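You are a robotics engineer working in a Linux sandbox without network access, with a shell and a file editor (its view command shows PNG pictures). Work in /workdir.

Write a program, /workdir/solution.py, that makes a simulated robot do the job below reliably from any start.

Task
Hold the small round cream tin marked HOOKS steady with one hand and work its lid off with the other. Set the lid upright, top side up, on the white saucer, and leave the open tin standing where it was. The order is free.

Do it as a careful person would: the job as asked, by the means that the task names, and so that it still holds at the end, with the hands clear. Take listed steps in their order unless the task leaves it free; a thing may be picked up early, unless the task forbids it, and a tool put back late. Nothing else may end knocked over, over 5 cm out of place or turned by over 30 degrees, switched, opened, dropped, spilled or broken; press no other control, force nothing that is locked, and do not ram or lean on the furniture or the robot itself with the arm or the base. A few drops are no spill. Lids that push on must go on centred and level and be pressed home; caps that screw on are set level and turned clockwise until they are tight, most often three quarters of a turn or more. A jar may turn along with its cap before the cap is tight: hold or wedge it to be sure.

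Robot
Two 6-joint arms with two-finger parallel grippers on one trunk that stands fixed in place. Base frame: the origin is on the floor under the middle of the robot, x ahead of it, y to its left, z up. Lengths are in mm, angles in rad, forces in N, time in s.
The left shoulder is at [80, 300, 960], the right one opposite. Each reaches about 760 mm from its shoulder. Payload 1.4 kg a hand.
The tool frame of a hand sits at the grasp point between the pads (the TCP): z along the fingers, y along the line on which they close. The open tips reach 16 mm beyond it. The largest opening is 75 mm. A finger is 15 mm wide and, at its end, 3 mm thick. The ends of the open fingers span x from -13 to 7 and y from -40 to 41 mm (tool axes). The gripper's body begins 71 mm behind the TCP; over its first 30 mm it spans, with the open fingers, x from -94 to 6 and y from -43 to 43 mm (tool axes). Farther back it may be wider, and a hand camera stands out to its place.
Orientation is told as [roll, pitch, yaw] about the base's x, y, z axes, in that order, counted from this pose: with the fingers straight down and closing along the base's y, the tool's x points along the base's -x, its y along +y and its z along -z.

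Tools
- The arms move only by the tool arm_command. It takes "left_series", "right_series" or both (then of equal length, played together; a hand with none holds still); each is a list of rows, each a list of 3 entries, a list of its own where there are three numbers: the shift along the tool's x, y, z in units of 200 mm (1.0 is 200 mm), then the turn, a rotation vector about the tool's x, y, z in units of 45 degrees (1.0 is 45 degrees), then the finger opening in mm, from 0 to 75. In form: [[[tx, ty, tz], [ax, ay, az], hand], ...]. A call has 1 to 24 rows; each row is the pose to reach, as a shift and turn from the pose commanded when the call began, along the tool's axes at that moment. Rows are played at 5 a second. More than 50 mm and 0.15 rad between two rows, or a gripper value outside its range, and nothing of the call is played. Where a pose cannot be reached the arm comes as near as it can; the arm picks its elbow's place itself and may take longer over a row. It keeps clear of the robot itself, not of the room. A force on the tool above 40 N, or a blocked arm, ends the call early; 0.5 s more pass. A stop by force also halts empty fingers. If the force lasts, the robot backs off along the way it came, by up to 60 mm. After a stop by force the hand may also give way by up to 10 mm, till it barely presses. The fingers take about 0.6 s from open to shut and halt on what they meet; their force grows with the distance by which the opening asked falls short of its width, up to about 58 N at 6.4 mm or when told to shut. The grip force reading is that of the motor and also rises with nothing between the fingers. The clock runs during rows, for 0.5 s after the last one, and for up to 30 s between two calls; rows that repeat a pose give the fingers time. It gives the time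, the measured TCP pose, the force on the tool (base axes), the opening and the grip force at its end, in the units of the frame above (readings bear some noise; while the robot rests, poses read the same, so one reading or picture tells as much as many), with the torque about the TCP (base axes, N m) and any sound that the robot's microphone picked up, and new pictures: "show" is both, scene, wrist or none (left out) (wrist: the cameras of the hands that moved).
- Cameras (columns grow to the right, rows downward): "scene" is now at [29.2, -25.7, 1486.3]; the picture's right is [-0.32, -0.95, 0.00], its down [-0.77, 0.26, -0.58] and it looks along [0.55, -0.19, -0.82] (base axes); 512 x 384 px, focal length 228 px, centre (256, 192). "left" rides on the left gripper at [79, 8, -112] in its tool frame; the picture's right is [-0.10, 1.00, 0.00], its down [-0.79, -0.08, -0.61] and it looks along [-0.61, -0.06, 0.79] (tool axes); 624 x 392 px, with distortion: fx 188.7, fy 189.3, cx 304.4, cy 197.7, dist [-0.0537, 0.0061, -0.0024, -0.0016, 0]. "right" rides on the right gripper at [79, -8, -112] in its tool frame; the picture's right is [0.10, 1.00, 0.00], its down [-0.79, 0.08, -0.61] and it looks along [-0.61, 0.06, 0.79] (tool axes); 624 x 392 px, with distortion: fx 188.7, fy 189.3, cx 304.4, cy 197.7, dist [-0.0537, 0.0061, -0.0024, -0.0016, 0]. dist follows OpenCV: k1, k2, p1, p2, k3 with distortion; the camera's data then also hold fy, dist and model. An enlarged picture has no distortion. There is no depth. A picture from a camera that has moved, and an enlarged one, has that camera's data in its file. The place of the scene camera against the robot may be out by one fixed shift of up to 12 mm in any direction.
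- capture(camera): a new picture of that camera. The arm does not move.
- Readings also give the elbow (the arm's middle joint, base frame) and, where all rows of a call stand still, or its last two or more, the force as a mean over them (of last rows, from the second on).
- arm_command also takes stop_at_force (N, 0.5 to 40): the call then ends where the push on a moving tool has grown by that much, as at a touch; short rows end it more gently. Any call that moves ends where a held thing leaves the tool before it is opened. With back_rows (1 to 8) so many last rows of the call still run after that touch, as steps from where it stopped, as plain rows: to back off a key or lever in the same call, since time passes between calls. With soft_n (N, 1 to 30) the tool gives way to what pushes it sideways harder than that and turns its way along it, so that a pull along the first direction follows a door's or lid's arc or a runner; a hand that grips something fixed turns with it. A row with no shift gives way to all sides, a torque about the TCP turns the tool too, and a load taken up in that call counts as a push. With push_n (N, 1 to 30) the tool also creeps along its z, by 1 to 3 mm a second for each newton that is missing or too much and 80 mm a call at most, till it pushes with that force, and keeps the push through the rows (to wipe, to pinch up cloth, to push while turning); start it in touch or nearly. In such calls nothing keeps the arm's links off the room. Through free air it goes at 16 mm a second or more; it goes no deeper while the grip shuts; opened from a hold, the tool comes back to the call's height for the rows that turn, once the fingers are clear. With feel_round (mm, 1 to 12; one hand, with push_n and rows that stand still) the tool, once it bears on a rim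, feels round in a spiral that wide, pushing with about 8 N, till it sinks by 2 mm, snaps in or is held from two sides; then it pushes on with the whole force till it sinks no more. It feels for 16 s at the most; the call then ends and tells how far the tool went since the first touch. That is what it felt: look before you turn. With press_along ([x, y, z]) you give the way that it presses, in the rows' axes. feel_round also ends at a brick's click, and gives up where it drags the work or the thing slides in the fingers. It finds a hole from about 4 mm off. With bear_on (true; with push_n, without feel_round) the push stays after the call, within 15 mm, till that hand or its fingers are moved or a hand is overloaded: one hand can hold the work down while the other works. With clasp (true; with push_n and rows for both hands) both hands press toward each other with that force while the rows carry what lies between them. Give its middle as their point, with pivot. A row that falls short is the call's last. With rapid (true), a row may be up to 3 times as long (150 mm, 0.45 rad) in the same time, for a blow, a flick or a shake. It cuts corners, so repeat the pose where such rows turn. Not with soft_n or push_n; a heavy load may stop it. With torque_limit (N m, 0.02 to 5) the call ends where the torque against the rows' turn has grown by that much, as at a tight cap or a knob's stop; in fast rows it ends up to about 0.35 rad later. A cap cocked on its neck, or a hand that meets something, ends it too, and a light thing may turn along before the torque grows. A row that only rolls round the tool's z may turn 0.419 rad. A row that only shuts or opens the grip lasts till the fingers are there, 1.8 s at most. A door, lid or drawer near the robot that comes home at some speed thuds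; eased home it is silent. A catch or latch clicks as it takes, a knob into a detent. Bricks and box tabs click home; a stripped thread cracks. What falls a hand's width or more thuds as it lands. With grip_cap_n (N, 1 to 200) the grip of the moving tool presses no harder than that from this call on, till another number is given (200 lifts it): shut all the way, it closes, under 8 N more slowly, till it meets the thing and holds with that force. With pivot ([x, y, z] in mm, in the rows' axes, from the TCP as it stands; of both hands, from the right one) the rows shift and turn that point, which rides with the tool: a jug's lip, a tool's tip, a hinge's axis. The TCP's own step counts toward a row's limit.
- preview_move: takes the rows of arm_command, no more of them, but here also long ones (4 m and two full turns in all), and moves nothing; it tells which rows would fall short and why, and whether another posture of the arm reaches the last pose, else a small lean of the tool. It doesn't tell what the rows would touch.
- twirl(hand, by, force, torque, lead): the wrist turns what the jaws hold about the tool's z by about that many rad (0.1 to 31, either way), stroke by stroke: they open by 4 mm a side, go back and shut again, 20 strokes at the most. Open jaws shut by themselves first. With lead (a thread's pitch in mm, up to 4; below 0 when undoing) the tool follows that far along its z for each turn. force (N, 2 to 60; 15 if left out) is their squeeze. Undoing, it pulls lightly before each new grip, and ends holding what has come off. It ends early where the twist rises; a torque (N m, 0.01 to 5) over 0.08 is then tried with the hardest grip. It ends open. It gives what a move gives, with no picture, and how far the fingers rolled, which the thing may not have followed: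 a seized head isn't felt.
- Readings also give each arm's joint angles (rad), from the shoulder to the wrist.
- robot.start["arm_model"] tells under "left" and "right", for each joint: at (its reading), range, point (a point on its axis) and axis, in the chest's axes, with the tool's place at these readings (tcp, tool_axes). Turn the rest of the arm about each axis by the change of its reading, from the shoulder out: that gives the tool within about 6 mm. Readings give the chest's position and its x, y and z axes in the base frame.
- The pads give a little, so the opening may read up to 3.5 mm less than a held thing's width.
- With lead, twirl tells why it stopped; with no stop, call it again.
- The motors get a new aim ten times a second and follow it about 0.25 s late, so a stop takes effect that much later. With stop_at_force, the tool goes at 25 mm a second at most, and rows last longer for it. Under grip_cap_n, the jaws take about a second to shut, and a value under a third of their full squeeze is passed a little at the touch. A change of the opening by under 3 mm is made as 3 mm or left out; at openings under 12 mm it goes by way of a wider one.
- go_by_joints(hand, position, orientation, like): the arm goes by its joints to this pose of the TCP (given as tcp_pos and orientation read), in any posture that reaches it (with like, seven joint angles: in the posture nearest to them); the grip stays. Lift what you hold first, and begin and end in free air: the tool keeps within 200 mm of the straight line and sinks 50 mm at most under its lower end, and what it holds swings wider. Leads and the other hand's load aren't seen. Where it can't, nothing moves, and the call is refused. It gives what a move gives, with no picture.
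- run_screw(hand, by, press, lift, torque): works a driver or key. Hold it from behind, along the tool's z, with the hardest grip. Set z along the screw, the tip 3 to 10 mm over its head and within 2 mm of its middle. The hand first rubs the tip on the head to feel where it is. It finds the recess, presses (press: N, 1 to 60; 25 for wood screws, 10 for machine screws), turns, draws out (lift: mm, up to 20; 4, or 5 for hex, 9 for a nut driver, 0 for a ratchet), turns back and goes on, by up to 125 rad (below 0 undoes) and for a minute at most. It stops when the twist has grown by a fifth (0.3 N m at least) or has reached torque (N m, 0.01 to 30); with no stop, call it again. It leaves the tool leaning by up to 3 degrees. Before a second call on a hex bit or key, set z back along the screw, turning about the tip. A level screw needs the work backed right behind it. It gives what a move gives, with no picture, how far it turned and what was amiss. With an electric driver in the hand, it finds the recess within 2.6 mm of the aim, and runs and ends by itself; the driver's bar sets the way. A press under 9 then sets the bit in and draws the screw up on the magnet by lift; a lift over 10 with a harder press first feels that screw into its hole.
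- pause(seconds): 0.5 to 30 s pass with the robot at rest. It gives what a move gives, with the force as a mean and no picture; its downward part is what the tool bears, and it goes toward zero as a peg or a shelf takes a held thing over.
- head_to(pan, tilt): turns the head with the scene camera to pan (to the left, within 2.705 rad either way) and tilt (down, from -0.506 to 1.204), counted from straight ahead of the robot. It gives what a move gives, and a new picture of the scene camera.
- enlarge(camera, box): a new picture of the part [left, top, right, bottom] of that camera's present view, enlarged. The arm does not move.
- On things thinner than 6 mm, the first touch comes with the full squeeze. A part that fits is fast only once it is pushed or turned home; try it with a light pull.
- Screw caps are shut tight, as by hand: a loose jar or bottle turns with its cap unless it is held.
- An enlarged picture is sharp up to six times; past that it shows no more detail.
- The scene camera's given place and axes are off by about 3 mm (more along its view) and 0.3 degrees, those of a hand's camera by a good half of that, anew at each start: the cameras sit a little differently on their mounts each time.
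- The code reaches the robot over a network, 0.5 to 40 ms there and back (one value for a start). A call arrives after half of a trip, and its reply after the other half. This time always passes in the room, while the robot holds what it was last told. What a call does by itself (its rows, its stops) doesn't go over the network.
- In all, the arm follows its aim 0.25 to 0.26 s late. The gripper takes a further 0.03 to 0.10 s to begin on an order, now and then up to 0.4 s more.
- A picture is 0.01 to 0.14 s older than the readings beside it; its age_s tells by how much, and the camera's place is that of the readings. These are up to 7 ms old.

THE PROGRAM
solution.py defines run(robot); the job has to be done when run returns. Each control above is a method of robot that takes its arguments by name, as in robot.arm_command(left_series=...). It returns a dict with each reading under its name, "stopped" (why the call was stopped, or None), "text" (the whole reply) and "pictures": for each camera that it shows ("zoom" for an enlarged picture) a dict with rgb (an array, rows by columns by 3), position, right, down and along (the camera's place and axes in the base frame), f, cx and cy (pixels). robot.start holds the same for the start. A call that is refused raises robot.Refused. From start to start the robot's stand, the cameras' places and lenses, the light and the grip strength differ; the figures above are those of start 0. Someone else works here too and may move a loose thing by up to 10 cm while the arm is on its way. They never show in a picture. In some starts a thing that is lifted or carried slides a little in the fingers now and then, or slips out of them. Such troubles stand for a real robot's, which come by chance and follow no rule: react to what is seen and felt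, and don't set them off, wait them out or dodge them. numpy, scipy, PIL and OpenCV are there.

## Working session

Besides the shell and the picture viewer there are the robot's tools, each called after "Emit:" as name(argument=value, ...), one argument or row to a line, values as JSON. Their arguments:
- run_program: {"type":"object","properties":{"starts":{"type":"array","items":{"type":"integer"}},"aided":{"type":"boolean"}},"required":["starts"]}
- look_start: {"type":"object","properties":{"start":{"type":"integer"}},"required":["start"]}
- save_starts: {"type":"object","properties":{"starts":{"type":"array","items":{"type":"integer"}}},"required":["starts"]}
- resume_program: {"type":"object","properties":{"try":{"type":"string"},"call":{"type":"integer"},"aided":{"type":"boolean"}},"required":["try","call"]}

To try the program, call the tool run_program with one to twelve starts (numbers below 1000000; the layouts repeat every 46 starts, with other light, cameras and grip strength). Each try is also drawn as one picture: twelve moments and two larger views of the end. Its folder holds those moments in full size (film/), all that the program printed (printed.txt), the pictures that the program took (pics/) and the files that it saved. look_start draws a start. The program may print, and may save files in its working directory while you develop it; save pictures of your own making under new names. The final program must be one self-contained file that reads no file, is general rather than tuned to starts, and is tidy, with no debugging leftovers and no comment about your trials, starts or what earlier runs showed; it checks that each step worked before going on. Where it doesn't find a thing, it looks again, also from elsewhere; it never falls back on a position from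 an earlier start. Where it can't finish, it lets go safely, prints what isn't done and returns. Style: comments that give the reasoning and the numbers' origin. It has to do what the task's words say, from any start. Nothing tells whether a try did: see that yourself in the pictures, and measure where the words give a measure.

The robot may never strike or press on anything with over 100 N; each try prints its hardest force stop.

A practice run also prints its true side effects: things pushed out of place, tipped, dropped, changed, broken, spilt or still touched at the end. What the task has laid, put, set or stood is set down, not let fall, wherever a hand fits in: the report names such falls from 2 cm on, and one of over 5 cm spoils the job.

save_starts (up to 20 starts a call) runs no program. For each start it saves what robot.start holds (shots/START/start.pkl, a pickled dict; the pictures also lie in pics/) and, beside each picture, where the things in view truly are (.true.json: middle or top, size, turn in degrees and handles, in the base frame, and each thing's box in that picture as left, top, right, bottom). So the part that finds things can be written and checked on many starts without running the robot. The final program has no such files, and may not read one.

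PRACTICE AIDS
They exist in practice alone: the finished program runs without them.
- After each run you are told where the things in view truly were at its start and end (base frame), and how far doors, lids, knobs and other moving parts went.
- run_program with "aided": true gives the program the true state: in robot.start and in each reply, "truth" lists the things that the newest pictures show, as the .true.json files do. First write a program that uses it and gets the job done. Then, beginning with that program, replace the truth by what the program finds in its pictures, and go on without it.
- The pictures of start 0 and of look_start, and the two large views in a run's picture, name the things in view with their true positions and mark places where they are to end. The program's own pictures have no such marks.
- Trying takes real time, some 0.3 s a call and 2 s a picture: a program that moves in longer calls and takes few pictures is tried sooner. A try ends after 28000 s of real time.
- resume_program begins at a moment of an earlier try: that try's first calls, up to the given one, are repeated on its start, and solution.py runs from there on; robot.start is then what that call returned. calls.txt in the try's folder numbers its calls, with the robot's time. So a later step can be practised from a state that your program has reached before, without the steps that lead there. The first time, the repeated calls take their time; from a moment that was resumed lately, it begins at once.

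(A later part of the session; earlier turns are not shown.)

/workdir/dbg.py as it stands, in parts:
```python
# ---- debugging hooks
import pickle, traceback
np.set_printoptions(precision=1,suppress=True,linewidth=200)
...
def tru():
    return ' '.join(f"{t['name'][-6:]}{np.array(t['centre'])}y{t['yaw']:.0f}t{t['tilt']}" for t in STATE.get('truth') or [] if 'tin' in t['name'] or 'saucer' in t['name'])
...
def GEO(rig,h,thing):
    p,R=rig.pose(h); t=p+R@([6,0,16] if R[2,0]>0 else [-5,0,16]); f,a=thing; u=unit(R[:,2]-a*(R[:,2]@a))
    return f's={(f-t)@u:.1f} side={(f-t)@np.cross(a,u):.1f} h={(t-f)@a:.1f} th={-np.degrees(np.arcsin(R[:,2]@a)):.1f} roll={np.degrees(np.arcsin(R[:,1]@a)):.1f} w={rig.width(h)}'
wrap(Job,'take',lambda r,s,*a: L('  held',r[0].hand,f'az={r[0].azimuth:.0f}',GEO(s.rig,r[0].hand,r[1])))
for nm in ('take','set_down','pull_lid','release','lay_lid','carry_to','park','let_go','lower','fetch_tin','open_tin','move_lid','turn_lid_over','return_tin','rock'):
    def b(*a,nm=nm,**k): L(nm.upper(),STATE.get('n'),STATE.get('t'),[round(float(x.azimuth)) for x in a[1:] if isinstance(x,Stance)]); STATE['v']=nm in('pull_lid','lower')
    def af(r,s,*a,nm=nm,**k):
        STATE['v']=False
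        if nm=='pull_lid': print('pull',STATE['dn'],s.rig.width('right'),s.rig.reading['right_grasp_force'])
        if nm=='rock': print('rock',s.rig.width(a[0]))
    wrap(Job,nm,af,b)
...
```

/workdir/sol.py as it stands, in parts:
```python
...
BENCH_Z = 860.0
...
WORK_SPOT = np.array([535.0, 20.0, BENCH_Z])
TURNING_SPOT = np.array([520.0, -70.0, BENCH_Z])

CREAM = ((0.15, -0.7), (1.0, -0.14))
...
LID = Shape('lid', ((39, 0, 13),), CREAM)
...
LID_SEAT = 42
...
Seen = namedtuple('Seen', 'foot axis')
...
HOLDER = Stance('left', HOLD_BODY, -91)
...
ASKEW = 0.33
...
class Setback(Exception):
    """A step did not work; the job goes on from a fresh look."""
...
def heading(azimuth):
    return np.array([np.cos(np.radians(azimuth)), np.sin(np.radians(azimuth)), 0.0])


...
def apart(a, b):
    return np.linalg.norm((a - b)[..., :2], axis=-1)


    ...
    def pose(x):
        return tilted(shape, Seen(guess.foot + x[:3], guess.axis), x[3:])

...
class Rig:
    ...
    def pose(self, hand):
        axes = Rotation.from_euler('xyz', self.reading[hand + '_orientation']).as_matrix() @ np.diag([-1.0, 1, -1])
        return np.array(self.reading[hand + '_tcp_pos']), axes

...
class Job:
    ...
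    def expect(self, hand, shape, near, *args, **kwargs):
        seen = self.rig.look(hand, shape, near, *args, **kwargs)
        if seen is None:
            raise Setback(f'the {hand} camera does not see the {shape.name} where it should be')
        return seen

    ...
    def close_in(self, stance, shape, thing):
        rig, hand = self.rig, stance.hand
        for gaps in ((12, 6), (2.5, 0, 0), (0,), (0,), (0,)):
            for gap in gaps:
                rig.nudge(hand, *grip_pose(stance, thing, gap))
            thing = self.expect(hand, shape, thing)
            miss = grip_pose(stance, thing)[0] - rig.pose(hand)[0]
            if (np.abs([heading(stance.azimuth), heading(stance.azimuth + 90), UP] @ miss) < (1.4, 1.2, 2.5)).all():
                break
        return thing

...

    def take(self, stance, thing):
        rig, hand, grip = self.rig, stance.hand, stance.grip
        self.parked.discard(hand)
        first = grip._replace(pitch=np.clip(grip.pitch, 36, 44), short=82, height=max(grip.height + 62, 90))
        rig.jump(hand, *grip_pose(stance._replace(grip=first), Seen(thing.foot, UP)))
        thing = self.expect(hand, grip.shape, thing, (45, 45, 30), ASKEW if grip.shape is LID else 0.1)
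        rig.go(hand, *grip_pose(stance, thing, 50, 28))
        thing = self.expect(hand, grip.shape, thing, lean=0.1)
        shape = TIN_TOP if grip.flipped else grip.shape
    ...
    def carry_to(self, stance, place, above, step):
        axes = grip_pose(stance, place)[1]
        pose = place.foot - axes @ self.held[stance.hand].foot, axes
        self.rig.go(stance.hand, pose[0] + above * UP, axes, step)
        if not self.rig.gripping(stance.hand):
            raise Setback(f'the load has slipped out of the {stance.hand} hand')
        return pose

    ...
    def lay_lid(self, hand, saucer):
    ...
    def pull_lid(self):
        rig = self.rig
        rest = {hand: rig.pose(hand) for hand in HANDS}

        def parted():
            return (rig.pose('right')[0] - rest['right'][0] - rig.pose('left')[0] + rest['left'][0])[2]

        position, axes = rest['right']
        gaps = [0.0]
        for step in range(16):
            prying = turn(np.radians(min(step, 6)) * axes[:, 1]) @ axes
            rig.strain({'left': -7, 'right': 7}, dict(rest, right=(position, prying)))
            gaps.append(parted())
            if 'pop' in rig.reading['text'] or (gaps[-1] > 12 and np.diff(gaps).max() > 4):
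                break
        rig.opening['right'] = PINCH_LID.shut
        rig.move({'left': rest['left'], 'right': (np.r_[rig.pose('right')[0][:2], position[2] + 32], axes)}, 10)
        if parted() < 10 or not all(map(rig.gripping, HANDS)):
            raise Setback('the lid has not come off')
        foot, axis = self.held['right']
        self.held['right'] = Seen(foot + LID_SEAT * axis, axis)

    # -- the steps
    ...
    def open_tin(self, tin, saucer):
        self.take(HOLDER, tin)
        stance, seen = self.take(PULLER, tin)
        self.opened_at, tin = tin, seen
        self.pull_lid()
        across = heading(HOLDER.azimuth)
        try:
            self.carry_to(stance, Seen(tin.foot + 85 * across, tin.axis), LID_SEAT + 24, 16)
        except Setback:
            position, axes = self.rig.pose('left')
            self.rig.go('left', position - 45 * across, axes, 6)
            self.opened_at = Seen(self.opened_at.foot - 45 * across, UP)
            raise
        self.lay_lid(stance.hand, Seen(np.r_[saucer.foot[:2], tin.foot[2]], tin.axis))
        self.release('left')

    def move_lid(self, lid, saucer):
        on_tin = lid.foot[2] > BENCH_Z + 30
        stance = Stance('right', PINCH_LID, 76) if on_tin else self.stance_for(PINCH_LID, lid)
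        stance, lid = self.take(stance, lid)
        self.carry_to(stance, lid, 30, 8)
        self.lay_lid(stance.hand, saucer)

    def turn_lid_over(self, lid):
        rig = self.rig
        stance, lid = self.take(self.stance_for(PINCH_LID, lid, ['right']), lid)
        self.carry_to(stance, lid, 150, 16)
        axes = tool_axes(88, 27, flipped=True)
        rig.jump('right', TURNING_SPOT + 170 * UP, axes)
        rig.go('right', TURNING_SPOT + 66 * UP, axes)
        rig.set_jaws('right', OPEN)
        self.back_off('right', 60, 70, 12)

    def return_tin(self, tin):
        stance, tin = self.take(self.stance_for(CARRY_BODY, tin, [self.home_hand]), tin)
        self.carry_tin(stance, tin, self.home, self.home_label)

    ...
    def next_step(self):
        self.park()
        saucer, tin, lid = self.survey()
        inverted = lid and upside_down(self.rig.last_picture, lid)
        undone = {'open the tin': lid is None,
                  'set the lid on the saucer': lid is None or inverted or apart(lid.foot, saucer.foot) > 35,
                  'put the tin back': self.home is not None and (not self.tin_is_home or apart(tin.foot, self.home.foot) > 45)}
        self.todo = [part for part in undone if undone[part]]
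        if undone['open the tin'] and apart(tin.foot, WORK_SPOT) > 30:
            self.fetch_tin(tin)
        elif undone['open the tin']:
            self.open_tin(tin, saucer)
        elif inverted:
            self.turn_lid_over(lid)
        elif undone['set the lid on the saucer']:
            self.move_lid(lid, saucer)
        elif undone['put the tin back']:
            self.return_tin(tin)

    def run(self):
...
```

```bash
cd /workdir && for r in 032_start32 035_start47 035_start46 035_start48; do echo == $r; n=$(grep -n "left the tool" runs/$r/log.txt | tail -1 | cut -d: -f1); sed -n "$((n-5)),$((n+1))p" runs/$r/log.txt | sed -e 's/ saucer\[[^]]*\]y-*[0-9]*t[0-9]*//' -e 's/rot=\[[^]]*\] //g' -e 's/F=\[[^]]*\] //g' -e 's/  */ /g' | cut -c1-220;  sed -n "$n,\$p" runs/$r/log.txt | grep -o "in lid\[[^]]*\]y-*[0-9]*t[0-9]*" | head -1; done; python3 slips.py 1 31 2>&1 | tail -30; cat slips.py
```

```text
== 032_start32
CARRY_TO 117 106.0 [69]
 !! 118 108.2 stopped in row 6 (left hand): the held thing left the tool; the commanded pose is now the measured one ['stopped in row 6 (left hand): the held thing left the tool; the commanded pose is now the measured on
 xx move a move ended early (stopped in row 6 (left hand): the held thing left the tool; the commanded pose is now the measured one)
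 xx go a move ended early (stopped in row 6 (left hand): the held thing left the tool; the commanded pose is now the measured one)
 xx carry_to a move ended early (stopped in row 6 (left hand): the held thing left the tool; the commanded pose is now the measured one)
 xx open_tin a move ended early (stopped in row 6 (left hand): the held thing left the tool; the commanded pose is now the measured one)
LET_GO 118 108.2 []
in lid[538. -56. 908.]y-74t0
== 035_start47
CARRY_TO 109 102.2 [70]
 !! 110 104.5 stopped in row 5 (right hand): the held thing left the tool; the commanded pose is now the measured one ['stopped in row 5 (right hand): the held thing left the tool; the commanded pose is now the measured 
 xx move a move ended early (stopped in row 5 (right hand): the held thing left the tool; the commanded pose is now the measured one)
 xx go a move ended early (stopped in row 5 (right hand): the held thing left the tool; the commanded pose is now the measured one)
 xx carry_to a move ended early (stopped in row 5 (right hand): the held thing left the tool; the commanded pose is now the measured one)
 xx open_tin a move ended early (stopped in row 5 (right hand): the held thing left the tool; the commanded pose is now the measured one)
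LET_GO 110 104.5 []
in lid[542.  31. 913.]y-105t18
== 035_start46
CARRY_TO 515 463.3 [71]
 !! 516 465.4 stopped in row 6 (right hand): the held thing left the tool; the commanded pose is now the measured one ['stops so far: 1', 'stopped in row 6 (right hand): the held thing left the tool; the commanded pose i
 xx move a move ended early (stopped in row 6 (right hand): the held thing left the tool; the commanded pose is now the measured one)
 xx go a move ended early (stopped in row 6 (right hand): the held thing left the tool; the commanded pose is now the measured one)
 xx carry_to a move ended early (stopped in row 6 (right hand): the held thing left the tool; the commanded pose is now the measured one)
 xx open_tin a move ended early (stopped in row 6 (right hand): the held thing left the tool; the commanded pose is now the measured one)
LET_GO 516 465.4 []
== 035_start48
CARRY_TO 174 160.4 [20]
 !! 175 163.8 stopped in row 12 (right hand): the held thing left the tool; the commanded pose is now the measured one ['stopped in row 12 (right hand): the held thing left the tool; the commanded pose is now the measure
 xx move a move ended early (stopped in row 12 (right hand): the held thing left the tool; the commanded pose is now the measured one)
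 xx go a move ended early (stopped in row 12 (right hand): the held thing left the tool; the commanded pose is now the measured one)
 xx carry_to a move ended early (stopped in row 12 (right hand): the held thing left the tool; the commanded pose is now the measured one)
 xx return_tin a move ended early (stopped in row 12 (right hand): the held thing left the tool; the commanded pose is now the measured one)
LET_GO 175 163.8 []
in lid[ 627. -250.  874.]y-134t0
021_start5 MOVE_LID LOWER 0 ['row 1'] ('73.0', '54.1') 
021_start7 OPEN_TIN TAKE 0 ['row 4'] ('74.4', '0.1') 
022_start1  RES 0 ['row 5'] ('75.0', '0.1') 
022_start2  RES 0 ['row 1'] ('72.6', '15.8') 
022_start4  RES 0 ['row 5'] ('74.9', '0.1') 
023_start2 OPEN_TIN CARRY_TO 1 ['row 6'] ('73.7', '30.6') tin[536. 2. 886.]y-73t0
023_start5 FETCH_TIN TAKE 0 ['row 5'] ('75.0', '0.1') 
024_start13  PARK 0 ['row 5'] ('75.0', '0.1') 
024_start2  PARK 0 ['row 5'] ('75.0', '0.2') 
024_start2  RES 0 ['row 4'] ('75.0', '0.1') 
024_start2  RES 0 ['row 3'] ('75.0', '0.0') 
024_start2  RES 0 ['row 4'] ('75.0', '0.1') 
024_start4  RES 0 ['row 4'] ('74.9', '0.0') 
024_start4  RES 0 ['row 1'] ('72.2', '6.4') 
025_start14 FETCH_TIN TAKE 0 ['row 3'] ('75.0', '0.0') 
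025_start14 FETCH_TIN TAKE 0 ['row 4'] ('75.0', '0.1') 
025_start14 FETCH_TIN TAKE 0 ['row 4'] ('75.0', '0.0') 
025_start2 FETCH_TIN TAKE 0 ['row 5'] ('75.0', '0.1') 
025_start2 MOVE_LID CARRY_TO 2 ['row 3'] ('73.0', '55.8') tin[541. 18. 886.]y-70t0
025_start2 MOVE_LID TAKE 0 ['row 4'] ('75.0', '0.0') tin[541. 18. 886.]y-70t0
025_start5 FETCH_TIN TAKE 0 ['row 5'] ('75.0', '0.0') 
025_start5 FETCH_TIN TAKE 0 ['row 4'] ('75.0', '0.0') 
026_start2  RES 0 ['row 5'] ('75.0', '0.1') 
026_start2  RES 0 ['row 3'] ('75.0', '0.0') 
026_start2  RES 0 ['row 2'] ('75.0', '0.1') 
027_start4 OPEN_TIN RES 17 ['row 3'] ('73.0', '4.6') 
027_start4 OPEN_TIN CARRY_TO 25 ['row 1'] ('69.5', '0.1') 
027_start4 OPEN_TIN CARRY_TO 27 ['row 1'] ('71.4', '0.1') 
027_start5 OPEN_TIN CARRY_TO 8 ['row 5'] ('68.0', '52.4') tin[542. 17. 886.]y-74t0
027_start5 RETURN_TIN CARRY_TO 2 ['row 5'] ('64.5', '17.6') tin[561. 9. 886.]y-78t0
import sys,re,glob
for d in sorted(glob.glob('runs/0*')):
    run=int(d[5:8])
    if run<int(sys.argv[1]) or run>int(sys.argv[2]): continue
    try: L=[l for l in open(d+'/log.txt').read().split('\n') if "None ['stops so far" not in l]
    except: continue
    top='';sub='';w='';n=0
    for i,l in enumerate(L):
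        if re.match('FETCH|OPEN_TIN|MOVE_LID|RETURN',l): top=l.split()[0]; n=0
        if l.startswith('CARRY_TO'): n+=1
        if re.match('[A-Z]',l): sub=l.split()[0]
        m=re.findall(r' w=([\d.]+) g=([\d.]+)',l)
        if m: w=m[-1]
        if 'held thing left' in l and '!!' in l or 'has slipped' in l and 'carry_to' in l:
            nxt=[x for x in L[i:i+80] if ' scene ' in x and 'in lid' in x]
            t=re.findall(r'\| (.*) saucer',nxt[0])[0] if nxt and 'saucer' in nxt[0] else ''
            print(d[5:],top,sub,n,re.findall(r'row \d+',l)[:1],w,re.sub(' +',' ',t))
```

```bash
cd /workdir && for r in 035_start47 035_start46 ; do echo == $r; n=$(grep -n "^PULL_LID" runs/$r/log.txt | tail -1 | cut -d: -f1); sed -n "$n,\$p" runs/$r/log.txt | sed -e 's/ saucer\[[^]]*\]y-*[0-9]*t[0-9]*//' -e 's/rot=\[[^]]*\] //g' -e 's/F=\[[^]]*\] //g' -e 's/p-aim/pa/g' -e 's/  */ /g' | awk '/^LET_GO/{c=1} c{k++} k<4' | tail -13| cut -c1-170; done; ls runs/035_start47 runs/035_start47/film; tail -5 runs/035_start47/calls.txt
```

```text
== 035_start47
 mv 107 l p=[536.3 36.8 885.3] pa=[ 2.4 -18.2 74.6] w=64.8 g=54.5 | r p=[522.9 -4.7 926.4] pa=[ -3.8 -33.6 -69.8] w=69.6 g=32.0
 !! 108 99.8 None ['heard: pop']
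 mv 108 l p=[538.6 36.7 882.5] pa=[ 6.4 -19.4 78.8] w=64.8 g=54.2 | r p=[529.1 28.5 985.2] pa=[ 2. -4.1 -18. ] w=69.6 g=32.1
 mv 109 l p=[534.8 36.9 887.8] pa=[ 0.6 -1.3 0.1] w=64.8 g=54.0 | r p=[529.1 27.8 958.2] pa=[ 0. -0.7 8.6] w=69.6 g=30.9
CARRY_TO 109 102.2 [70]
 !! 110 104.5 stopped in row 5 (right hand): the held thing left the tool; the commanded pose is now the measured one ['stopped in row 5 (right hand): the held thing left
 xx move a move ended early (stopped in row 5 (right hand): the held thing left the tool; the commanded pose is now the measured one)
 xx go a move ended early (stopped in row 5 (right hand): the held thing left the tool; the commanded pose is now the measured one)
 xx carry_to a move ended early (stopped in row 5 (right hand): the held thing left the tool; the commanded pose is now the measured one)
 xx open_tin a move ended early (stopped in row 5 (right hand): the held thing left the tool; the commanded pose is now the measured one)
LET_GO 110 104.5 []
RELEASE 110 104.5 []
 jaws 112 (75.0,) r p=[528.7 -32.8 939.3] pa=[0. 0. 0.1] w=75.2 g=0.1
== 035_start46
 !! 514 461.7 None ['heard: pop', 'stops so far: 1']
 mv 514 l p=[558.5 25.6 873.7] pa=[-1.9 -9.1 41.3] w=64.3 g=55.2 | r p=[545.9 -4.5 927.6] pa=[ 1.2 -5.5 -16.1] w=72.5 g=55.5
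 !! 515 463.3 None ['stops so far: 1']
 mv 515 l p=[558.7 26. 875.8] pa=[-0.4 -1.9 0.1] w=64.3 g=55.6 | r p=[545.8 -6.8 935.9] pa=[-0.1 -2.3 -2.9] w=72.5 g=55.8
CARRY_TO 515 463.3 [71]
 !! 516 465.4 stopped in row 6 (right hand): the held thing left the tool; the commanded pose is now the measured one ['stops so far: 1', 'stopped in row 6 (right hand): 
 xx move a move ended early (stopped in row 6 (right hand): the held thing left the tool; the commanded pose is now the measured one)
 xx go a move ended early (stopped in row 6 (right hand): the held thing left the tool; the commanded pose is now the measured one)
 xx carry_to a move ended early (stopped in row 6 (right hand): the held thing left the tool; the commanded pose is now the measured one)
 xx open_tin a move ended early (stopped in row 6 (right hand): the held thing left the tool; the commanded pose is now the measured one)
LET_GO 516 465.4 []
RELEASE 516 465.4 []
 !! 517 466.2 None ['stops so far: 1']
runs/035_start47:
calls.txt
film
film.png
log.txt
pics
printed.txt
shots.pkl
solution.py

runs/035_start47/film:
00_0s.png
01_19s.png
02_42s.png
03_57s.png
04_81s.png
05_105s.png
06_128s.png
07_149s.png
08_171s.png
09_187s.png
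10_210s.png
11_232s.png
258 225.9 s enlarge
259 227.4 s arm_command
260 229.1 s arm_command
261 230.2 s arm_command
262 231.8 s arm_command
```

```bash
cd /workdir && cp sol.py sol_v10_turnover.py && python3 - <<'E'
s=open('sol.py').read()
a=s.index("    def turn_lid_over"); b=s.index("    def return_tin")
s=s[:a]+s[b:]
s=s.replace("TURNING_SPOT = np.array([520.0, -70.0, BENCH_Z])\n","")
a=s.index("        self.pull_lid()\n"); b=s.index("        self.lay_lid(stance.hand, Seen(np.r_[saucer")
s=s[:a]+'''        lid = self.pull_lid()
        height = 68 + 39 * apart(lid.axis, tin.axis)
        self.carry_to(stance, Seen(np.r_[lid.foot[:2], tin.foot[2]], tin.axis), height, 8)
        self.carry_to(stance, Seen(tin.foot + 85 * heading(HOLDER.azimuth), tin.axis), height, 16)
'''+s[b:]
s=s.replace('''        foot, axis = self.held['right']
        self.held['right'] = Seen(foot + LID_SEAT * axis, axis)
''','''        (position, axes), (foot, axis) = rig.pose('right'), self.held['right']
        return self.note_load('right', LID, Seen(position + axes @ (foot + LID_SEAT * axis), axes @ axis), ASKEW)
''')
s=s.replace('''                thing = self.expect(hand, shape, thing)
                position, axes = rig.pose(hand)
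                self.held[hand] = Seen(axes.T @ (thing.foot - position), axes.T @ thing.axis)
                return trial, thing
''','''                return trial, self.note_load(hand, shape, thing)
''')
s=s.replace('''    def take(self, stance, thing):''','''    def note_load(self, hand, shape, near, lean=0.003):
        thing = self.expect(hand, shape, near, lean=lean)
        position, axes = self.rig.pose(hand)
        self.held[hand] = Seen(axes.T @ (thing.foot - position), axes.T @ thing.axis)
        return thing

    def take(self, stance, thing):''')
s=s.replace('''        elif inverted:
            self.turn_lid_over(lid)
        elif undone['set the lid on the saucer']:
            self.move_lid(lid, saucer)
        elif undone['put the tin back']:
            self.return_tin(tin)
''','''        elif undone['set the lid on the saucer'] and not inverted:
            self.move_lid(lid, saucer)
        elif undone['put the tin back']:
            self.return_tin(tin)
        elif inverted:
            raise Setback('the lid lies upside down, and this pinch cannot turn it over')
''')
open('sol.py','w').write(s)
d=open('dbg.py').read()
d=d.replace("'turn_lid_over',","")
d=d.replace("s.rig.reading['right_grasp_force'])\n        if nm=='rock'","s.rig.reading['right_grasp_force'],GEO(s.rig,'right',r),STATE['fit'][-6:],round(STATE['search']['score'],2),re.findall('in lid.*?(t\\d+)',tru()))\n        if nm=='rock'").replace("import pickle, traceback","import pickle, traceback, re")
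open('dbg.py','w').write(d)
E
cat sol.py dbg.py > solution.py; grep -n "print('pull'" dbg.py | cut -c1-120
```

```text
59:        if nm=='pull_lid': print('pull',STATE['dn'],s.rig.width('right'),s.rig.reading['right_grasp_force'],GEO(s.rig
```

Emit:
run_program(
  starts=[46,47,53,54,55,56,57,58,59,60,61,62],
  aided=true,
)

```text
start 46: the program ran to its end; ended at 174 s after 183 calls; force stops 0; side effects: none; picture: runs/053_start46/film.png
truly, at the start (base frame, mm): tin middle [670.0, 0.0, 886.0], turned -90.0 degrees; pink-rimmed saucer middle [630.0, -200.0, 868.0], turned -90.0 degrees; marker pen middle [780.0, -310.0, 869.0], turned -82.0 degrees; tin lid middle [670.0, 0.0, 908.0], turned -90.0 degrees; contents card middle [805.0, -170.0, 860.0], turned -90.0 degrees; wrapped bundle middle [830.0, 350.0, 888.0], turned -80.0 degrees; rabbit figurine middle [809.0, 471.0, 910.0], turned 160.0 degrees
truly, at the end (base frame, mm): tin middle [673.0, 5.0, 886.0], turned -89.0 degrees; tin lid middle [629.0, -206.0, 875.0], turned -132.0 degrees; pink-rimmed saucer middle [629.0, -201.0, 868.0], turned -88.0 degrees; rabbit figurine middle [809.0, 471.0, 910.0], turned 160.0 degrees; teacup middle [811.0, 581.0, 891.0], turned 110.0 degrees; marker pen middle [780.0, -310.0, 869.0], turned -82.0 degrees; wrapped bundle middle [830.0, 350.0, 888.0], turned -80.0 degrees; hardware pouch middle [850.0, -468.0, 865.0]; teacup middle [819.0, 679.0, 891.0], turned -70.0 degrees
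truly, parts that move: parcel scale tare key slides from 0 (shut) to 3 (open) mm: -0 at the start, -0 to -0 on the way, -0 at the end; label dial turns from 0 (shut) to 180 (open) degrees: 0 at the start, 0 to 0 on the way, 0 at the end; label printer print key slides from 0 (shut) to 3 (open) mm: -0 at the start, -0 to -0 on the way, -0 at the end
solution.py:834: SyntaxWarning: invalid escape sequence '\d'
  if nm=='pull_lid': print('pull',STATE['dn'],s.rig.width('right'),s.rig.reading['right_grasp_force'],GEO(s.rig,'right',r),STATE['fit'][-6:],round(STATE['search']['score'],2),re.findall('in lid.*?(t\d+)',tru()))
pull 10 69.9 29.6 s=18.0 side=0.4 h=4.5 th=49.8 roll=1.5 w=69.9 q=0.65 0.59 ['t8']
done

start 47: the program ran to its end; ended at 175 s after 181 calls; force stops 0; side effects: none; picture: runs/053_start47/film.png
truly, at the start (base frame, mm): tin middle [670.0, -100.0, 886.0], turned -90.0 degrees; pink-rimmed saucer middle [630.0, -300.0, 868.0], turned -90.0 degrees; tin lid middle [670.0, -100.0, 908.0], turned -90.0 degrees; marker pen middle [780.0, -410.0, 869.0], turned -82.0 degrees; contents card middle [805.0, -270.0, 860.0], turned -90.0 degrees; rabbit figurine middle [809.0, 371.0, 910.0], turned 160.0 degrees; rubber stamp middle [790.0, -120.0, 898.0], turned -90.0 degrees; wrapped bundle middle [830.0, 250.0, 888.0], turned -80.0 degrees
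truly, at the end (base frame, mm): tin middle [675.0, -99.0, 886.0], turned -90.0 degrees; tin lid middle [628.0, -305.0, 875.0], turned -145.0 degrees; pink-rimmed saucer middle [630.0, -300.0, 868.0], turned -90.0 degrees; marker pen middle [780.0, -410.0, 869.0], turned -82.0 degrees; teacup middle [811.0, 481.0, 891.0], turned 110.0 degrees; rabbit figurine middle [809.0, 371.0, 910.0], turned 160.0 degrees; teacup middle [819.0, 579.0, 891.0], turned -70.0 degrees; hardware pouch middle [850.0, -568.0, 865.0]; contents card middle [805.0, -270.0, 860.0], turned -90.0 degrees; wrapped bundle middle [830.0, 250.0, 888.0], turned -80.0 degrees; packing tape roll middle [890.0, -420.0, 884.0], turned -90.0 degrees
truly, parts that move: parcel scale tare key slides from 0 (shut) to 3 (open) mm: -0 at the start, -0 to -0 on the way, -0 at the end; label dial turns from 0 (shut) to 180 (open) degrees: 0 at the start, 0 to 0 on the way, 0 at the end; label printer print key slides from 0 (shut) to 3 (open) mm: -0 at the start, -0 to -0 on the way, -0 at the end; label printer switch turns from 0 (shut) to 50 (open) degrees: -0 at the start, -0 to -0 on the way, -0 at the end
solution.py:834: SyntaxWarning: invalid escape sequence '\d'
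  if nm=='pull_lid': print('pull',STATE['dn'],s.rig.width('right'),s.rig.reading['right_grasp_force'],GEO(s.rig,'right',r),STATE['fit'][-6:],round(STATE['search']['score'],2),re.findall('in lid.*?(t\d+)',tru()))
pull 8 71.6 49.6 s=12.3 side=1.0 h=5.0 th=44.4 roll=-0.1 w=71.6 q=0.65 0.58 ['t3']
done

start 53: the program ran to its end; ended at 173 s after 181 calls; force stops 0; side effects: none; picture: runs/053_start53/film.png
truly, at the start (base frame, mm): tin middle [670.0, -100.0, 886.0], turned -90.0 degrees; pink-rimmed saucer middle [630.0, -300.0, 868.0], turned -90.0 degrees; tin lid middle [670.0, -100.0, 908.0], turned -90.0 degrees; marker pen middle [780.0, -410.0, 869.0], turned -82.0 degrees; contents card middle [805.0, -270.0, 860.0], turned -90.0 degrees; rabbit figurine middle [809.0, 371.0, 910.0], turned 160.0 degrees; rubber stamp middle [790.0, -120.0, 898.0], turned -90.0 degrees; wrapped bundle middle [830.0, 250.0, 888.0], turned -80.0 degrees; teacup middle [811.0, 481.0, 891.0], turned 110.0 degrees
truly, at the end (base frame, mm): tin middle [675.0, -99.0, 886.0], turned -94.0 degrees; tin lid middle [626.0, -301.0, 875.0], turned -143.0 degrees; pink-rimmed saucer middle [630.0, -300.0, 868.0], turned -90.0 degrees; marker pen middle [780.0, -410.0, 869.0], turned -82.0 degrees; teacup middle [811.0, 481.0, 891.0], turned 110.0 degrees; rabbit figurine middle [809.0, 371.0, 910.0], turned 160.0 degrees; teacup middle [819.0, 579.0, 891.0], turned -70.0 degrees; contents card middle [805.0, -270.0, 860.0], turned -90.0 degrees; hardware pouch middle [850.0, -568.0, 865.0]; wrapped bundle middle [830.0, 250.0, 888.0], turned -80.0 degrees; packing tape roll middle [890.0, -420.0, 884.0], turned -90.0 degrees
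truly, parts that move: parcel scale tare key slides from 0 (shut) to 3 (open) mm: -0 at the start, -0 to -0 on the way, -0 at the end; label dial turns from 0 (shut) to 180 (open) degrees: 0 at the start, 0 to 0 on the way, 0 at the end; label printer print key slides from 0 (shut) to 3 (open) mm: -0 at the start, -0 to -0 on the way, -0 at the end; label printer switch turns from 0 (shut) to 50 (open) degrees: -0 at the start, -0 to -0 on the way, -0 at the end
solution.py:834: SyntaxWarning: invalid escape sequence '\d'
  if nm=='pull_lid': print('pull',STATE['dn'],s.rig.width('right'),s.rig.reading['right_grasp_force'],GEO(s.rig,'right',r),STATE['fit'][-6:],round(STATE['search']['score'],2),re.findall('in lid.*?(t\d+)',tru()))
pull 7 69.8 33.3 s=16.1 side=-0.6 h=4.9 th=42.6 roll=0.1 w=69.8 q=0.61 0.65 ['t1']
done

start 54: the program ran to its end; ended at 175 s after 185 calls; force stops 0; side effects: none; picture: runs/053_start54/film.png
truly, at the start (base frame, mm): tin middle [670.0, -50.0, 886.0], turned -90.0 degrees; pink-rimmed saucer middle [630.0, -250.0, 868.0], turned -90.0 degrees; tin lid middle [670.0, -50.0, 908.0], turned -90.0 degrees; marker pen middle [780.0, -360.0, 869.0], turned -82.0 degrees; contents card middle [805.0, -220.0, 860.0], turned -90.0 degrees; rabbit figurine middle [809.0, 421.0, 910.0], turned 160.0 degrees; wrapped bundle middle [830.0, 300.0, 888.0], turned -80.0 degrees
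truly, at the end (base frame, mm): tin middle [675.0, -50.0, 886.0], turned -90.0 degrees; tin lid middle [638.0, -264.0, 877.0], turned -136.0 degrees; pink-rimmed saucer middle [630.0, -250.0, 868.0], turned -90.0 degrees; marker pen middle [780.0, -360.0, 869.0], turned -82.0 degrees; rabbit figurine middle [809.0, 421.0, 910.0], turned 160.0 degrees; teacup middle [811.0, 531.0, 891.0], turned 110.0 degrees; teacup middle [819.0, 629.0, 891.0], turned -70.0 degrees; hardware pouch middle [850.0, -518.0, 865.0]; wrapped bundle middle [830.0, 300.0, 888.0], turned -80.0 degrees; contents card middle [805.0, -220.0, 860.0], turned -90.0 degrees; packing tape roll middle [890.0, -370.0, 884.0], turned -90.0 degrees
truly, parts that move: parcel scale tare key slides from 0 (shut) to 3 (open) mm: -0 at the start, -0 to -0 on the way, -0 at the end; label dial turns from 0 (shut) to 180 (open) degrees: 0 at the start, 0 to 0 on the way, 0 at the end; label printer print key slides from 0 (shut) to 3 (open) mm: -0 at the start, -0 to -0 on the way, -0 at the end
solution.py:834: SyntaxWarning: invalid escape sequence '\d'
  if nm=='pull_lid': print('pull',STATE['dn'],s.rig.width('right'),s.rig.reading['right_grasp_force'],GEO(s.rig,'right',r),STATE['fit'][-6:],round(STATE['search']['score'],2),re.findall('in lid.*?(t\d+)',tru()))
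pull 8 70.0 32.0 s=13.0 side=13.4 h=6.2 th=39.6 roll=-3.3 w=70.0 q=0.53 0.58 ['t3']
done

start 55: the program ran to its end; ended at 169 s after 174 calls; force stops 0; side effects: none; picture: runs/053_start55/film.png
truly, at the start (base frame, mm): tin middle [670.0, 0.0, 886.0], turned -90.0 degrees; pink-rimmed saucer middle [630.0, -200.0, 868.0], turned -90.0 degrees; marker pen middle [780.0, -310.0, 869.0], turned -82.0 degrees; tin lid middle [670.0, 0.0, 908.0], turned -90.0 degrees; contents card middle [805.0, -170.0, 860.0], turned -90.0 degrees; wrapped bundle middle [830.0, 350.0, 888.0], turned -80.0 degrees; rabbit figurine middle [809.0, 471.0, 910.0], turned 160.0 degrees
truly, at the end (base frame, mm): tin middle [671.0, 3.0, 886.0], turned -91.0 degrees; tin lid middle [628.0, -203.0, 875.0], turned -133.0 degrees; pink-rimmed saucer middle [630.0, -200.0, 868.0], turned -89.0 degrees; rabbit figurine middle [809.0, 471.0, 910.0], turned 160.0 degrees; teacup middle [811.0, 581.0, 891.0], turned 110.0 degrees; marker pen middle [780.0, -310.0, 869.0], turned -82.0 degrees; wrapped bundle middle [830.0, 350.0, 888.0], turned -80.0 degrees; hardware pouch middle [850.0, -468.0, 865.0]; teacup middle [819.0, 679.0, 891.0], turned -70.0 degrees
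truly, parts that move: parcel scale tare key slides from 0 (shut) to 3 (open) mm: -0 at the start, -0 to -0 on the way, -0 at the end; label dial turns from 0 (shut) to 180 (open) degrees: 0 at the start, 0 to 0 on the way, 0 at the end; label printer print key slides from 0 (shut) to 3 (open) mm: -0 at the start, -0 to -0 on the way, -0 at the end; label printer switch turns from 0 (shut) to 50 (open) degrees: -0 at the start, -0 to -0 on the way, -0 at the end
solution.py:834: SyntaxWarning: invalid escape sequence '\d'
  if nm=='pull_lid': print('pull',STATE['dn'],s.rig.width('right'),s.rig.reading['right_grasp_force'],GEO(s.rig,'right',r),STATE['fit'][-6:],round(STATE['search']['score'],2),re.findall('in lid.*?(t\d+)',tru()))
pull 6 72.0 55.0 s=12.1 side=0.7 h=4.1 th=42.9 roll=0.2 w=72.0 q=0.65 0.61 ['t2']
done

start 56: the program ran to its end; ended at 172 s after 176 calls; force stops 0; side effects: none; picture: runs/053_start56/film.png
truly, at the start (base frame, mm): tin middle [670.0, -100.0, 886.0], turned -90.0 degrees; pink-rimmed saucer middle [630.0, -300.0, 868.0], turned -90.0 degrees; tin lid middle [670.0, -100.0, 908.0], turned -90.0 degrees; marker pen middle [780.0, -410.0, 869.0], turned -82.0 degrees; contents card middle [805.0, -270.0, 860.0], turned -90.0 degrees; rabbit figurine middle [809.0, 371.0, 910.0], turned 160.0 degrees; rubber stamp middle [790.0, -120.0, 898.0], turned -90.0 degrees; wrapped bundle middle [830.0, 250.0, 888.0], turned -80.0 degrees
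truly, at the end (base frame, mm): tin middle [674.0, -100.0, 886.0], turned -91.0 degrees; tin lid middle [625.0, -301.0, 875.0], turned -142.0 degrees; pink-rimmed saucer middle [630.0, -300.0, 868.0], turned -90.0 degrees; marker pen middle [780.0, -410.0, 869.0], turned -82.0 degrees; teacup middle [811.0, 481.0, 891.0], turned 110.0 degrees; rabbit figurine middle [809.0, 371.0, 910.0], turned 160.0 degrees; teacup middle [819.0, 579.0, 891.0], turned -70.0 degrees; hardware pouch middle [850.0, -568.0, 865.0]; contents card middle [805.0, -270.0, 860.0], turned -90.0 degrees; wrapped bundle middle [830.0, 250.0, 888.0], turned -80.0 degrees; packing tape roll middle [890.0, -420.0, 884.0], turned -90.0 degrees
truly, parts that move: parcel scale tare key slides from 0 (shut) to 3 (open) mm: -0 at the start, -0 to -0 on the way, -0 at the end; label dial turns from 0 (shut) to 180 (open) degrees: 0 at the start, 0 to 0 on the way, 0 at the end; label printer print key slides from 0 (shut) to 3 (open) mm: -0 at the start, -0 to -0 on the way, -0 at the end
solution.py:834: SyntaxWarning: invalid escape sequence '\d'
  if nm=='pull_lid': print('pull',STATE['dn'],s.rig.width('right'),s.rig.reading['right_grasp_force'],GEO(s.rig,'right',r),STATE['fit'][-6:],round(STATE['search']['score'],2),re.findall('in lid.*?(t\d+)',tru()))
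pull 5 71.0 42.2 s=15.3 side=-0.3 h=3.1 th=42.1 roll=0.4 w=71.0 q=0.65 0.62 ['t0']
done

start 57: the program ran to its end; ended at 191 s after 208 calls; force stops 0; side effects: none; picture: runs/053_start57/film.png
truly, at the start (base frame, mm): tin middle [670.0, -50.0, 886.0], turned -90.0 degrees; pink-rimmed saucer middle [630.0, -250.0, 868.0], turned -90.0 degrees; tin lid middle [670.0, -50.0, 908.0], turned -90.0 degrees; marker pen middle [780.0, -360.0, 869.0], turned -82.0 degrees; contents card middle [805.0, -220.0, 860.0], turned -90.0 degrees; rabbit figurine middle [809.0, 421.0, 910.0], turned 160.0 degrees; wrapped bundle middle [830.0, 300.0, 888.0], turned -80.0 degrees
truly, at the end (base frame, mm): tin middle [676.0, -49.0, 886.0], turned -90.0 degrees; tin lid middle [640.0, -253.0, 876.0], turned -134.0 degrees; pink-rimmed saucer middle [630.0, -251.0, 868.0], turned -90.0 degrees; rabbit figurine middle [809.0, 421.0, 910.0], turned 160.0 degrees; marker pen middle [780.0, -360.0, 869.0], turned -82.0 degrees; teacup middle [811.0, 531.0, 891.0], turned 110.0 degrees; teacup middle [819.0, 629.0, 891.0], turned -70.0 degrees; hardware pouch middle [850.0, -518.0, 865.0]; wrapped bundle middle [830.0, 300.0, 888.0], turned -80.0 degrees; contents card middle [805.0, -220.0, 860.0], turned -90.0 degrees; packing tape roll middle [890.0, -370.0, 884.0], turned -90.0 degrees
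truly, parts that move: parcel scale tare key slides from 0 (shut) to 3 (open) mm: -0 at the start, -0 to -0 on the way, -0 at the end; label dial turns from 0 (shut) to 180 (open) degrees: 0 at the start, 0 to 0 on the way, 0 at the end; label printer print key slides from 0 (shut) to 3 (open) mm: -0 at the start, -0 to -0 on the way, -0 at the end; label printer switch turns from 0 (shut) to 50 (open) degrees: -0 at the start, -0 to -0 on the way, -0 at the end
solution.py:834: SyntaxWarning: invalid escape sequence '\d'
  if nm=='pull_lid': print('pull',STATE['dn'],s.rig.width('right'),s.rig.reading['right_grasp_force'],GEO(s.rig,'right',r),STATE['fit'][-6:],round(STATE['search']['score'],2),re.findall('in lid.*?(t\d+)',tru()))
regrip right CLOSED_TIN 71.3 3
pull 8 71.6 46.4 s=2.3 side=3.8 h=2.0 th=44.0 roll=-1.1 w=71.6 q=0.64 0.58 ['t3']
done

start 58: the program ran to its end; ended at 171 s after 181 calls; force stops 0; side effects: none; picture: runs/053_start58/film.png
truly, at the start (base frame, mm): tin middle [670.0, 0.0, 886.0], turned -90.0 degrees; pink-rimmed saucer middle [630.0, -200.0, 868.0], turned -90.0 degrees; marker pen middle [780.0, -310.0, 869.0], turned -82.0 degrees; tin lid middle [670.0, 0.0, 908.0], turned -90.0 degrees; contents card middle [805.0, -170.0, 860.0], turned -90.0 degrees; wrapped bundle middle [830.0, 350.0, 888.0], turned -80.0 degrees; rabbit figurine middle [809.0, 471.0, 910.0], turned 160.0 degrees
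truly, at the end (base frame, mm): tin middle [673.0, 5.0, 886.0], turned -89.0 degrees; tin lid middle [629.0, -201.0, 874.0], turned -132.0 degrees; pink-rimmed saucer middle [630.0, -200.0, 868.0], turned -90.0 degrees; rabbit figurine middle [809.0, 471.0, 910.0], turned 160.0 degrees; marker pen middle [780.0, -310.0, 869.0], turned -82.0 degrees; teacup middle [811.0, 581.0, 891.0], turned 110.0 degrees; wrapped bundle middle [830.0, 350.0, 888.0], turned -80.0 degrees; hardware pouch middle [850.0, -468.0, 865.0]; teacup middle [819.0, 679.0, 891.0], turned -70.0 degrees
truly, parts that move: label dial turns from 0 (shut) to 180 (open) degrees: 0 at the start, 0 to 0 on the way, 0 at the end; label printer switch turns from 0 (shut) to 50 (open) degrees: -0 at the start, -0 to -0 on the way, -0 at the end; parcel scale tare key slides from 0 (shut) to 3 (open) mm: -0 at the start, -0 to -0 on the way, -0 at the end
solution.py:834: SyntaxWarning: invalid escape sequence '\d'
  if nm=='pull_lid': print('pull',STATE['dn'],s.rig.width('right'),s.rig.reading['right_grasp_force'],GEO(s.rig,'right',r),STATE['fit'][-6:],round(STATE['search']['score'],2),re.findall('in lid.*?(t\d+)',tru()))
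pull 7 71.6 50.3 s=13.4 side=-0.3 h=4.5 th=43.9 roll=0.5 w=71.6 q=0.65 0.61 ['t2']
done

start 59: the program ran to its end; ended at 276 s after 295 calls; force stops 0; side effects: none; picture: runs/053_start59/film.png
truly, at the start (base frame, mm): tin middle [670.0, -100.0, 886.0], turned -90.0 degrees; pink-rimmed saucer middle [630.0, -300.0, 868.0], turned -90.0 degrees; tin lid middle [670.0, -100.0, 908.0], turned -90.0 degrees; marker pen middle [780.0, -410.0, 869.0], turned -82.0 degrees; contents card middle [805.0, -270.0, 860.0], turned -90.0 degrees; rabbit figurine middle [809.0, 371.0, 910.0], turned 160.0 degrees; rubber stamp middle [790.0, -120.0, 898.0], turned -90.0 degrees; wrapped bundle middle [830.0, 250.0, 888.0], turned -80.0 degrees
truly, at the end (base frame, mm): tin middle [675.0, -100.0, 886.0], turned -89.0 degrees; tin lid middle [628.0, -303.0, 875.0], turned -141.0 degrees; pink-rimmed saucer middle [630.0, -300.0, 868.0], turned -89.0 degrees; marker pen middle [780.0, -410.0, 869.0], turned -82.0 degrees; teacup middle [811.0, 481.0, 891.0], turned 110.0 degrees; rabbit figurine middle [809.0, 371.0, 910.0], turned 160.0 degrees; teacup middle [819.0, 579.0, 891.0], turned -70.0 degrees; hardware pouch middle [850.0, -568.0, 865.0]; contents card middle [805.0, -270.0, 860.0], turned -90.0 degrees; wrapped bundle middle [830.0, 250.0, 888.0], turned -80.0 degrees; packing tape roll middle [890.0, -420.0, 884.0], turned -90.0 degrees
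truly, parts that move: parcel scale tare key slides from 0 (shut) to 3 (open) mm: -0 at the start, -0 to -0 on the way, -0 at the end; label dial turns from 0 (shut) to 180 (open) degrees: 0 at the start, 0 to 0 on the way, 0 at the end; label printer print key slides from 0 (shut) to 3 (open) mm: -0 at the start, -0 to -0 on the way, -0 at the end; label printer switch turns from 0 (shut) to 50 (open) degrees: -0 at the start, -0 to -0 on the way, -0 at the end
solution.py:834: SyntaxWarning: invalid escape sequence '\d'
  if nm=='pull_lid': print('pull',STATE['dn'],s.rig.width('right'),s.rig.reading['right_grasp_force'],GEO(s.rig,'right',r),STATE['fit'][-6:],round(STATE['search']['score'],2),re.findall('in lid.*?(t\d+)',tru()))
pull 8 70.2 28.6 s=14.8 side=0.6 h=3.2 th=41.6 roll=0.8 w=70.2 q=0.65 0.64 ['t0']
setback: the load has slipped out of the right hand
setback: a move ended early (stopped in row 9 (right hand): the held thing left the tool; the commanded pose is now the measured one)
setback: a move ended early (stopped in row 8 (right hand): the held thing left the tool; the commanded pose is now the measured one)
done

start 60: the program ran to its end; ended at 256 s after 285 calls; force stops 0; side effects: tin/cap is still touched; picture: runs/053_start60/film.png
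truly, at the start (base frame, mm): tin middle [670.0, -50.0, 886.0], turned -90.0 degrees; pink-rimmed saucer middle [630.0, -250.0, 868.0], turned -90.0 degrees; tin lid middle [670.0, -50.0, 908.0], turned -90.0 degrees; marker pen middle [780.0, -360.0, 869.0], turned -82.0 degrees; contents card middle [805.0, -220.0, 860.0], turned -90.0 degrees; rabbit figurine middle [809.0, 421.0, 910.0], turned 160.0 degrees; wrapped bundle middle [830.0, 300.0, 888.0], turned -80.0 degrees
truly, at the end (base frame, mm): tin middle [525.0, 30.0, 886.0], turned -91.0 degrees; tin lid middle [464.0, 470.0, 1004.0], turned -164.0 degrees; pink-rimmed saucer middle [630.0, -250.0, 868.0], turned -90.0 degrees; rabbit figurine middle [809.0, 421.0, 910.0], turned 160.0 degrees; teacup middle [811.0, 531.0, 891.0], turned 110.0 degrees; rubber stamp middle [790.0, -70.0, 898.0], turned -90.0 degrees; contents card middle [805.0, -220.0, 860.0], turned -90.0 degrees; teacup middle [819.0, 629.0, 891.0], turned -70.0 degrees; wrapped bundle middle [830.0, 300.0, 888.0], turned -80.0 degrees; marker pen middle [780.0, -360.0, 869.0], turned -82.0 degrees; ink pad middle [875.0, -80.0, 866.0], turned -90.0 degrees
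truly, parts that move: parcel scale tare key slides from 0 (shut) to 3 (open) mm: -0 at the start, -0 to -0 on the way, -0 at the end; label dial turns from 0 (shut) to 180 (open) degrees: 0 at the start, 0 to 0 on the way, 0 at the end; label printer print key slides from 0 (shut) to 3 (open) mm: -0 at the start, -0 to -0 on the way, -0 at the end
solution.py:834: SyntaxWarning: invalid escape sequence '\d'
  if nm=='pull_lid': print('pull',STATE['dn'],s.rig.width('right'),s.rig.reading['right_grasp_force'],GEO(s.rig,'right',r),STATE['fit'][-6:],round(STATE['search']['score'],2),re.findall('in lid.*?(t\d+)',tru()))
setback: a move ended early (stopped in row 10 (right hand): the held thing left the tool; the commanded pose is now the measured one)
shade 0.89 tin[536. 19. 886.]y-71t0 in lid[ 464. 470. 1002.]y-164t12 sauc
setback: the right camera does not see the lid where it should be
regrip right LID 67.7 1
regrip right LID 65.7 2
regrip right LID 66.0 2
setback: a move ended early (stopped in row 1 (right hand): the held thing left the tool; the commanded pose is now the measured one)
shade 0.83 tin[525. 30. 886.]y-91t0 in lid[ 464. 470. 1004.]y-164t13 sauc
setback: the right camera does not see the lid where it should be
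shade 0.82 tin[525. 30. 886.]y-91t0 in lid[ 464. 470. 1004.]y-164t13 sauc
setback: the right camera does not see the lid where it should be
shade 0.84 tin[525. 30. 886.]y-91t0 in lid[ 464. 470. 1004.]y-164t13 sauc
setback: the right camera does not see the lid where it should be
not done, or not seen to be done: set the lid on the saucer, put the tin back

start 61: the program ran to its end; ended at 172 s after 187 calls; force stops 0; side effects: none; picture: runs/053_start61/film.png
truly, at the start (base frame, mm): tin middle [670.0, 0.0, 886.0], turned -90.0 degrees; pink-rimmed saucer middle [630.0, -200.0, 868.0], turned -90.0 degrees; marker pen middle [780.0, -310.0, 869.0], turned -82.0 degrees; tin lid middle [670.0, 0.0, 908.0], turned -90.0 degrees; contents card middle [805.0, -170.0, 860.0], turned -90.0 degrees; wrapped bundle middle [830.0, 350.0, 888.0], turned -80.0 degrees; rabbit figurine middle [809.0, 471.0, 910.0], turned 160.0 degrees
truly, at the end (base frame, mm): tin middle [673.0, 4.0, 886.0], turned -90.0 degrees; tin lid middle [623.0, -201.0, 875.0], turned -131.0 degrees; pink-rimmed saucer middle [629.0, -201.0, 868.0], turned -89.0 degrees; rabbit figurine middle [809.0, 471.0, 910.0], turned 160.0 degrees; teacup middle [811.0, 581.0, 891.0], turned 110.0 degrees; marker pen middle [780.0, -310.0, 869.0], turned -82.0 degrees; wrapped bundle middle [830.0, 350.0, 888.0], turned -80.0 degrees; hardware pouch middle [850.0, -468.0, 865.0]; teacup middle [819.0, 679.0, 891.0], turned -70.0 degrees
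truly, parts that move: parcel scale tare key slides from 0 (shut) to 3 (open) mm: -0 at the start, -0 to -0 on the way, -0 at the end; label dial turns from 0 (shut) to 180 (open) degrees: 0 at the start, 0 to 0 on the way, 0 at the end; label printer print key slides from 0 (shut) to 3 (open) mm: -0 at the start, -0 to -0 on the way, -0 at the end; label printer switch turns from 0 (shut) to 50 (open) degrees: -0 at the start, -0 to -0 on the way, -0 at the end
solution.py:834: SyntaxWarning: invalid escape sequence '\d'
  if nm=='pull_lid': print('pull',STATE['dn'],s.rig.width('right'),s.rig.reading['right_grasp_force'],GEO(s.rig,'right',r),STATE['fit'][-6:],round(STATE['search']['score'],2),re.findall('in lid.*?(t\d+)',tru()))
pull 7 71.0 31.1 s=16.7 side=-1.3 h=4.9 th=43.8 roll=0.8 w=71.0 q=0.56 0.58 ['t3']
done

start 62: the program ran to its end; ended at 174 s after 185 calls; force stops 0; side effects: none; picture: runs/053_start62/film.png
truly, at the start (base frame, mm): tin middle [670.0, -100.0, 886.0], turned -90.0 degrees; pink-rimmed saucer middle [630.0, -300.0, 868.0], turned -90.0 degrees; tin lid middle [670.0, -100.0, 908.0], turned -90.0 degrees; marker pen middle [780.0, -410.0, 869.0], turned -82.0 degrees; contents card middle [805.0, -270.0, 860.0], turned -90.0 degrees; rabbit figurine middle [809.0, 371.0, 910.0], turned 160.0 degrees; rubber stamp middle [790.0, -120.0, 898.0], turned -90.0 degrees; wrapped bundle middle [830.0, 250.0, 888.0], turned -80.0 degrees
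truly, at the end (base frame, mm): tin middle [674.0, -100.0, 886.0], turned -91.0 degrees; tin lid middle [629.0, -301.0, 874.0], turned -144.0 degrees; pink-rimmed saucer middle [630.0, -300.0, 868.0], turned -90.0 degrees; marker pen middle [780.0, -410.0, 869.0], turned -82.0 degrees; teacup middle [811.0, 481.0, 891.0], turned 110.0 degrees; rabbit figurine middle [809.0, 371.0, 910.0], turned 160.0 degrees; teacup middle [819.0, 579.0, 891.0], turned -70.0 degrees; contents card middle [805.0, -270.0, 860.0], turned -90.0 degrees; hardware pouch middle [850.0, -568.0, 865.0]; wrapped bundle middle [830.0, 250.0, 888.0], turned -80.0 degrees; packing tape roll middle [890.0, -420.0, 884.0], turned -90.0 degrees
truly, parts that move: parcel scale tare key slides from 0 (shut) to 3 (open) mm: -0 at the start, -0 to -0 on the way, -0 at the end; label dial turns from 0 (shut) to 180 (open) degrees: 0 at the start, 0 to 0 on the way, 0 at the end; label printer print key slides from 0 (shut) to 3 (open) mm: -0 at the start, -0 to -0 on the way, -0 at the end; label printer switch turns from 0 (shut) to 50 (open) degrees: -0 at the start, -0 to -0 on the way, -0 at the end
solution.py:834: SyntaxWarning: invalid escape sequence '\d'
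  if nm=='pull_lid': print('pull',STATE['dn'],s.rig.width('right'),s.rig.reading['right_grasp_force'],GEO(s.rig,'right',r),STATE['fit'][-6:],round(STATE['search']['score'],2),re.findall('in lid.*?(t\d+)',tru()))
pull 6 72.0 35.6 s=12.5 side=-0.4 h=2.5 th=43.2 roll=0.7 w=72.0 q=0.64 0.63 ['t2']
done
```

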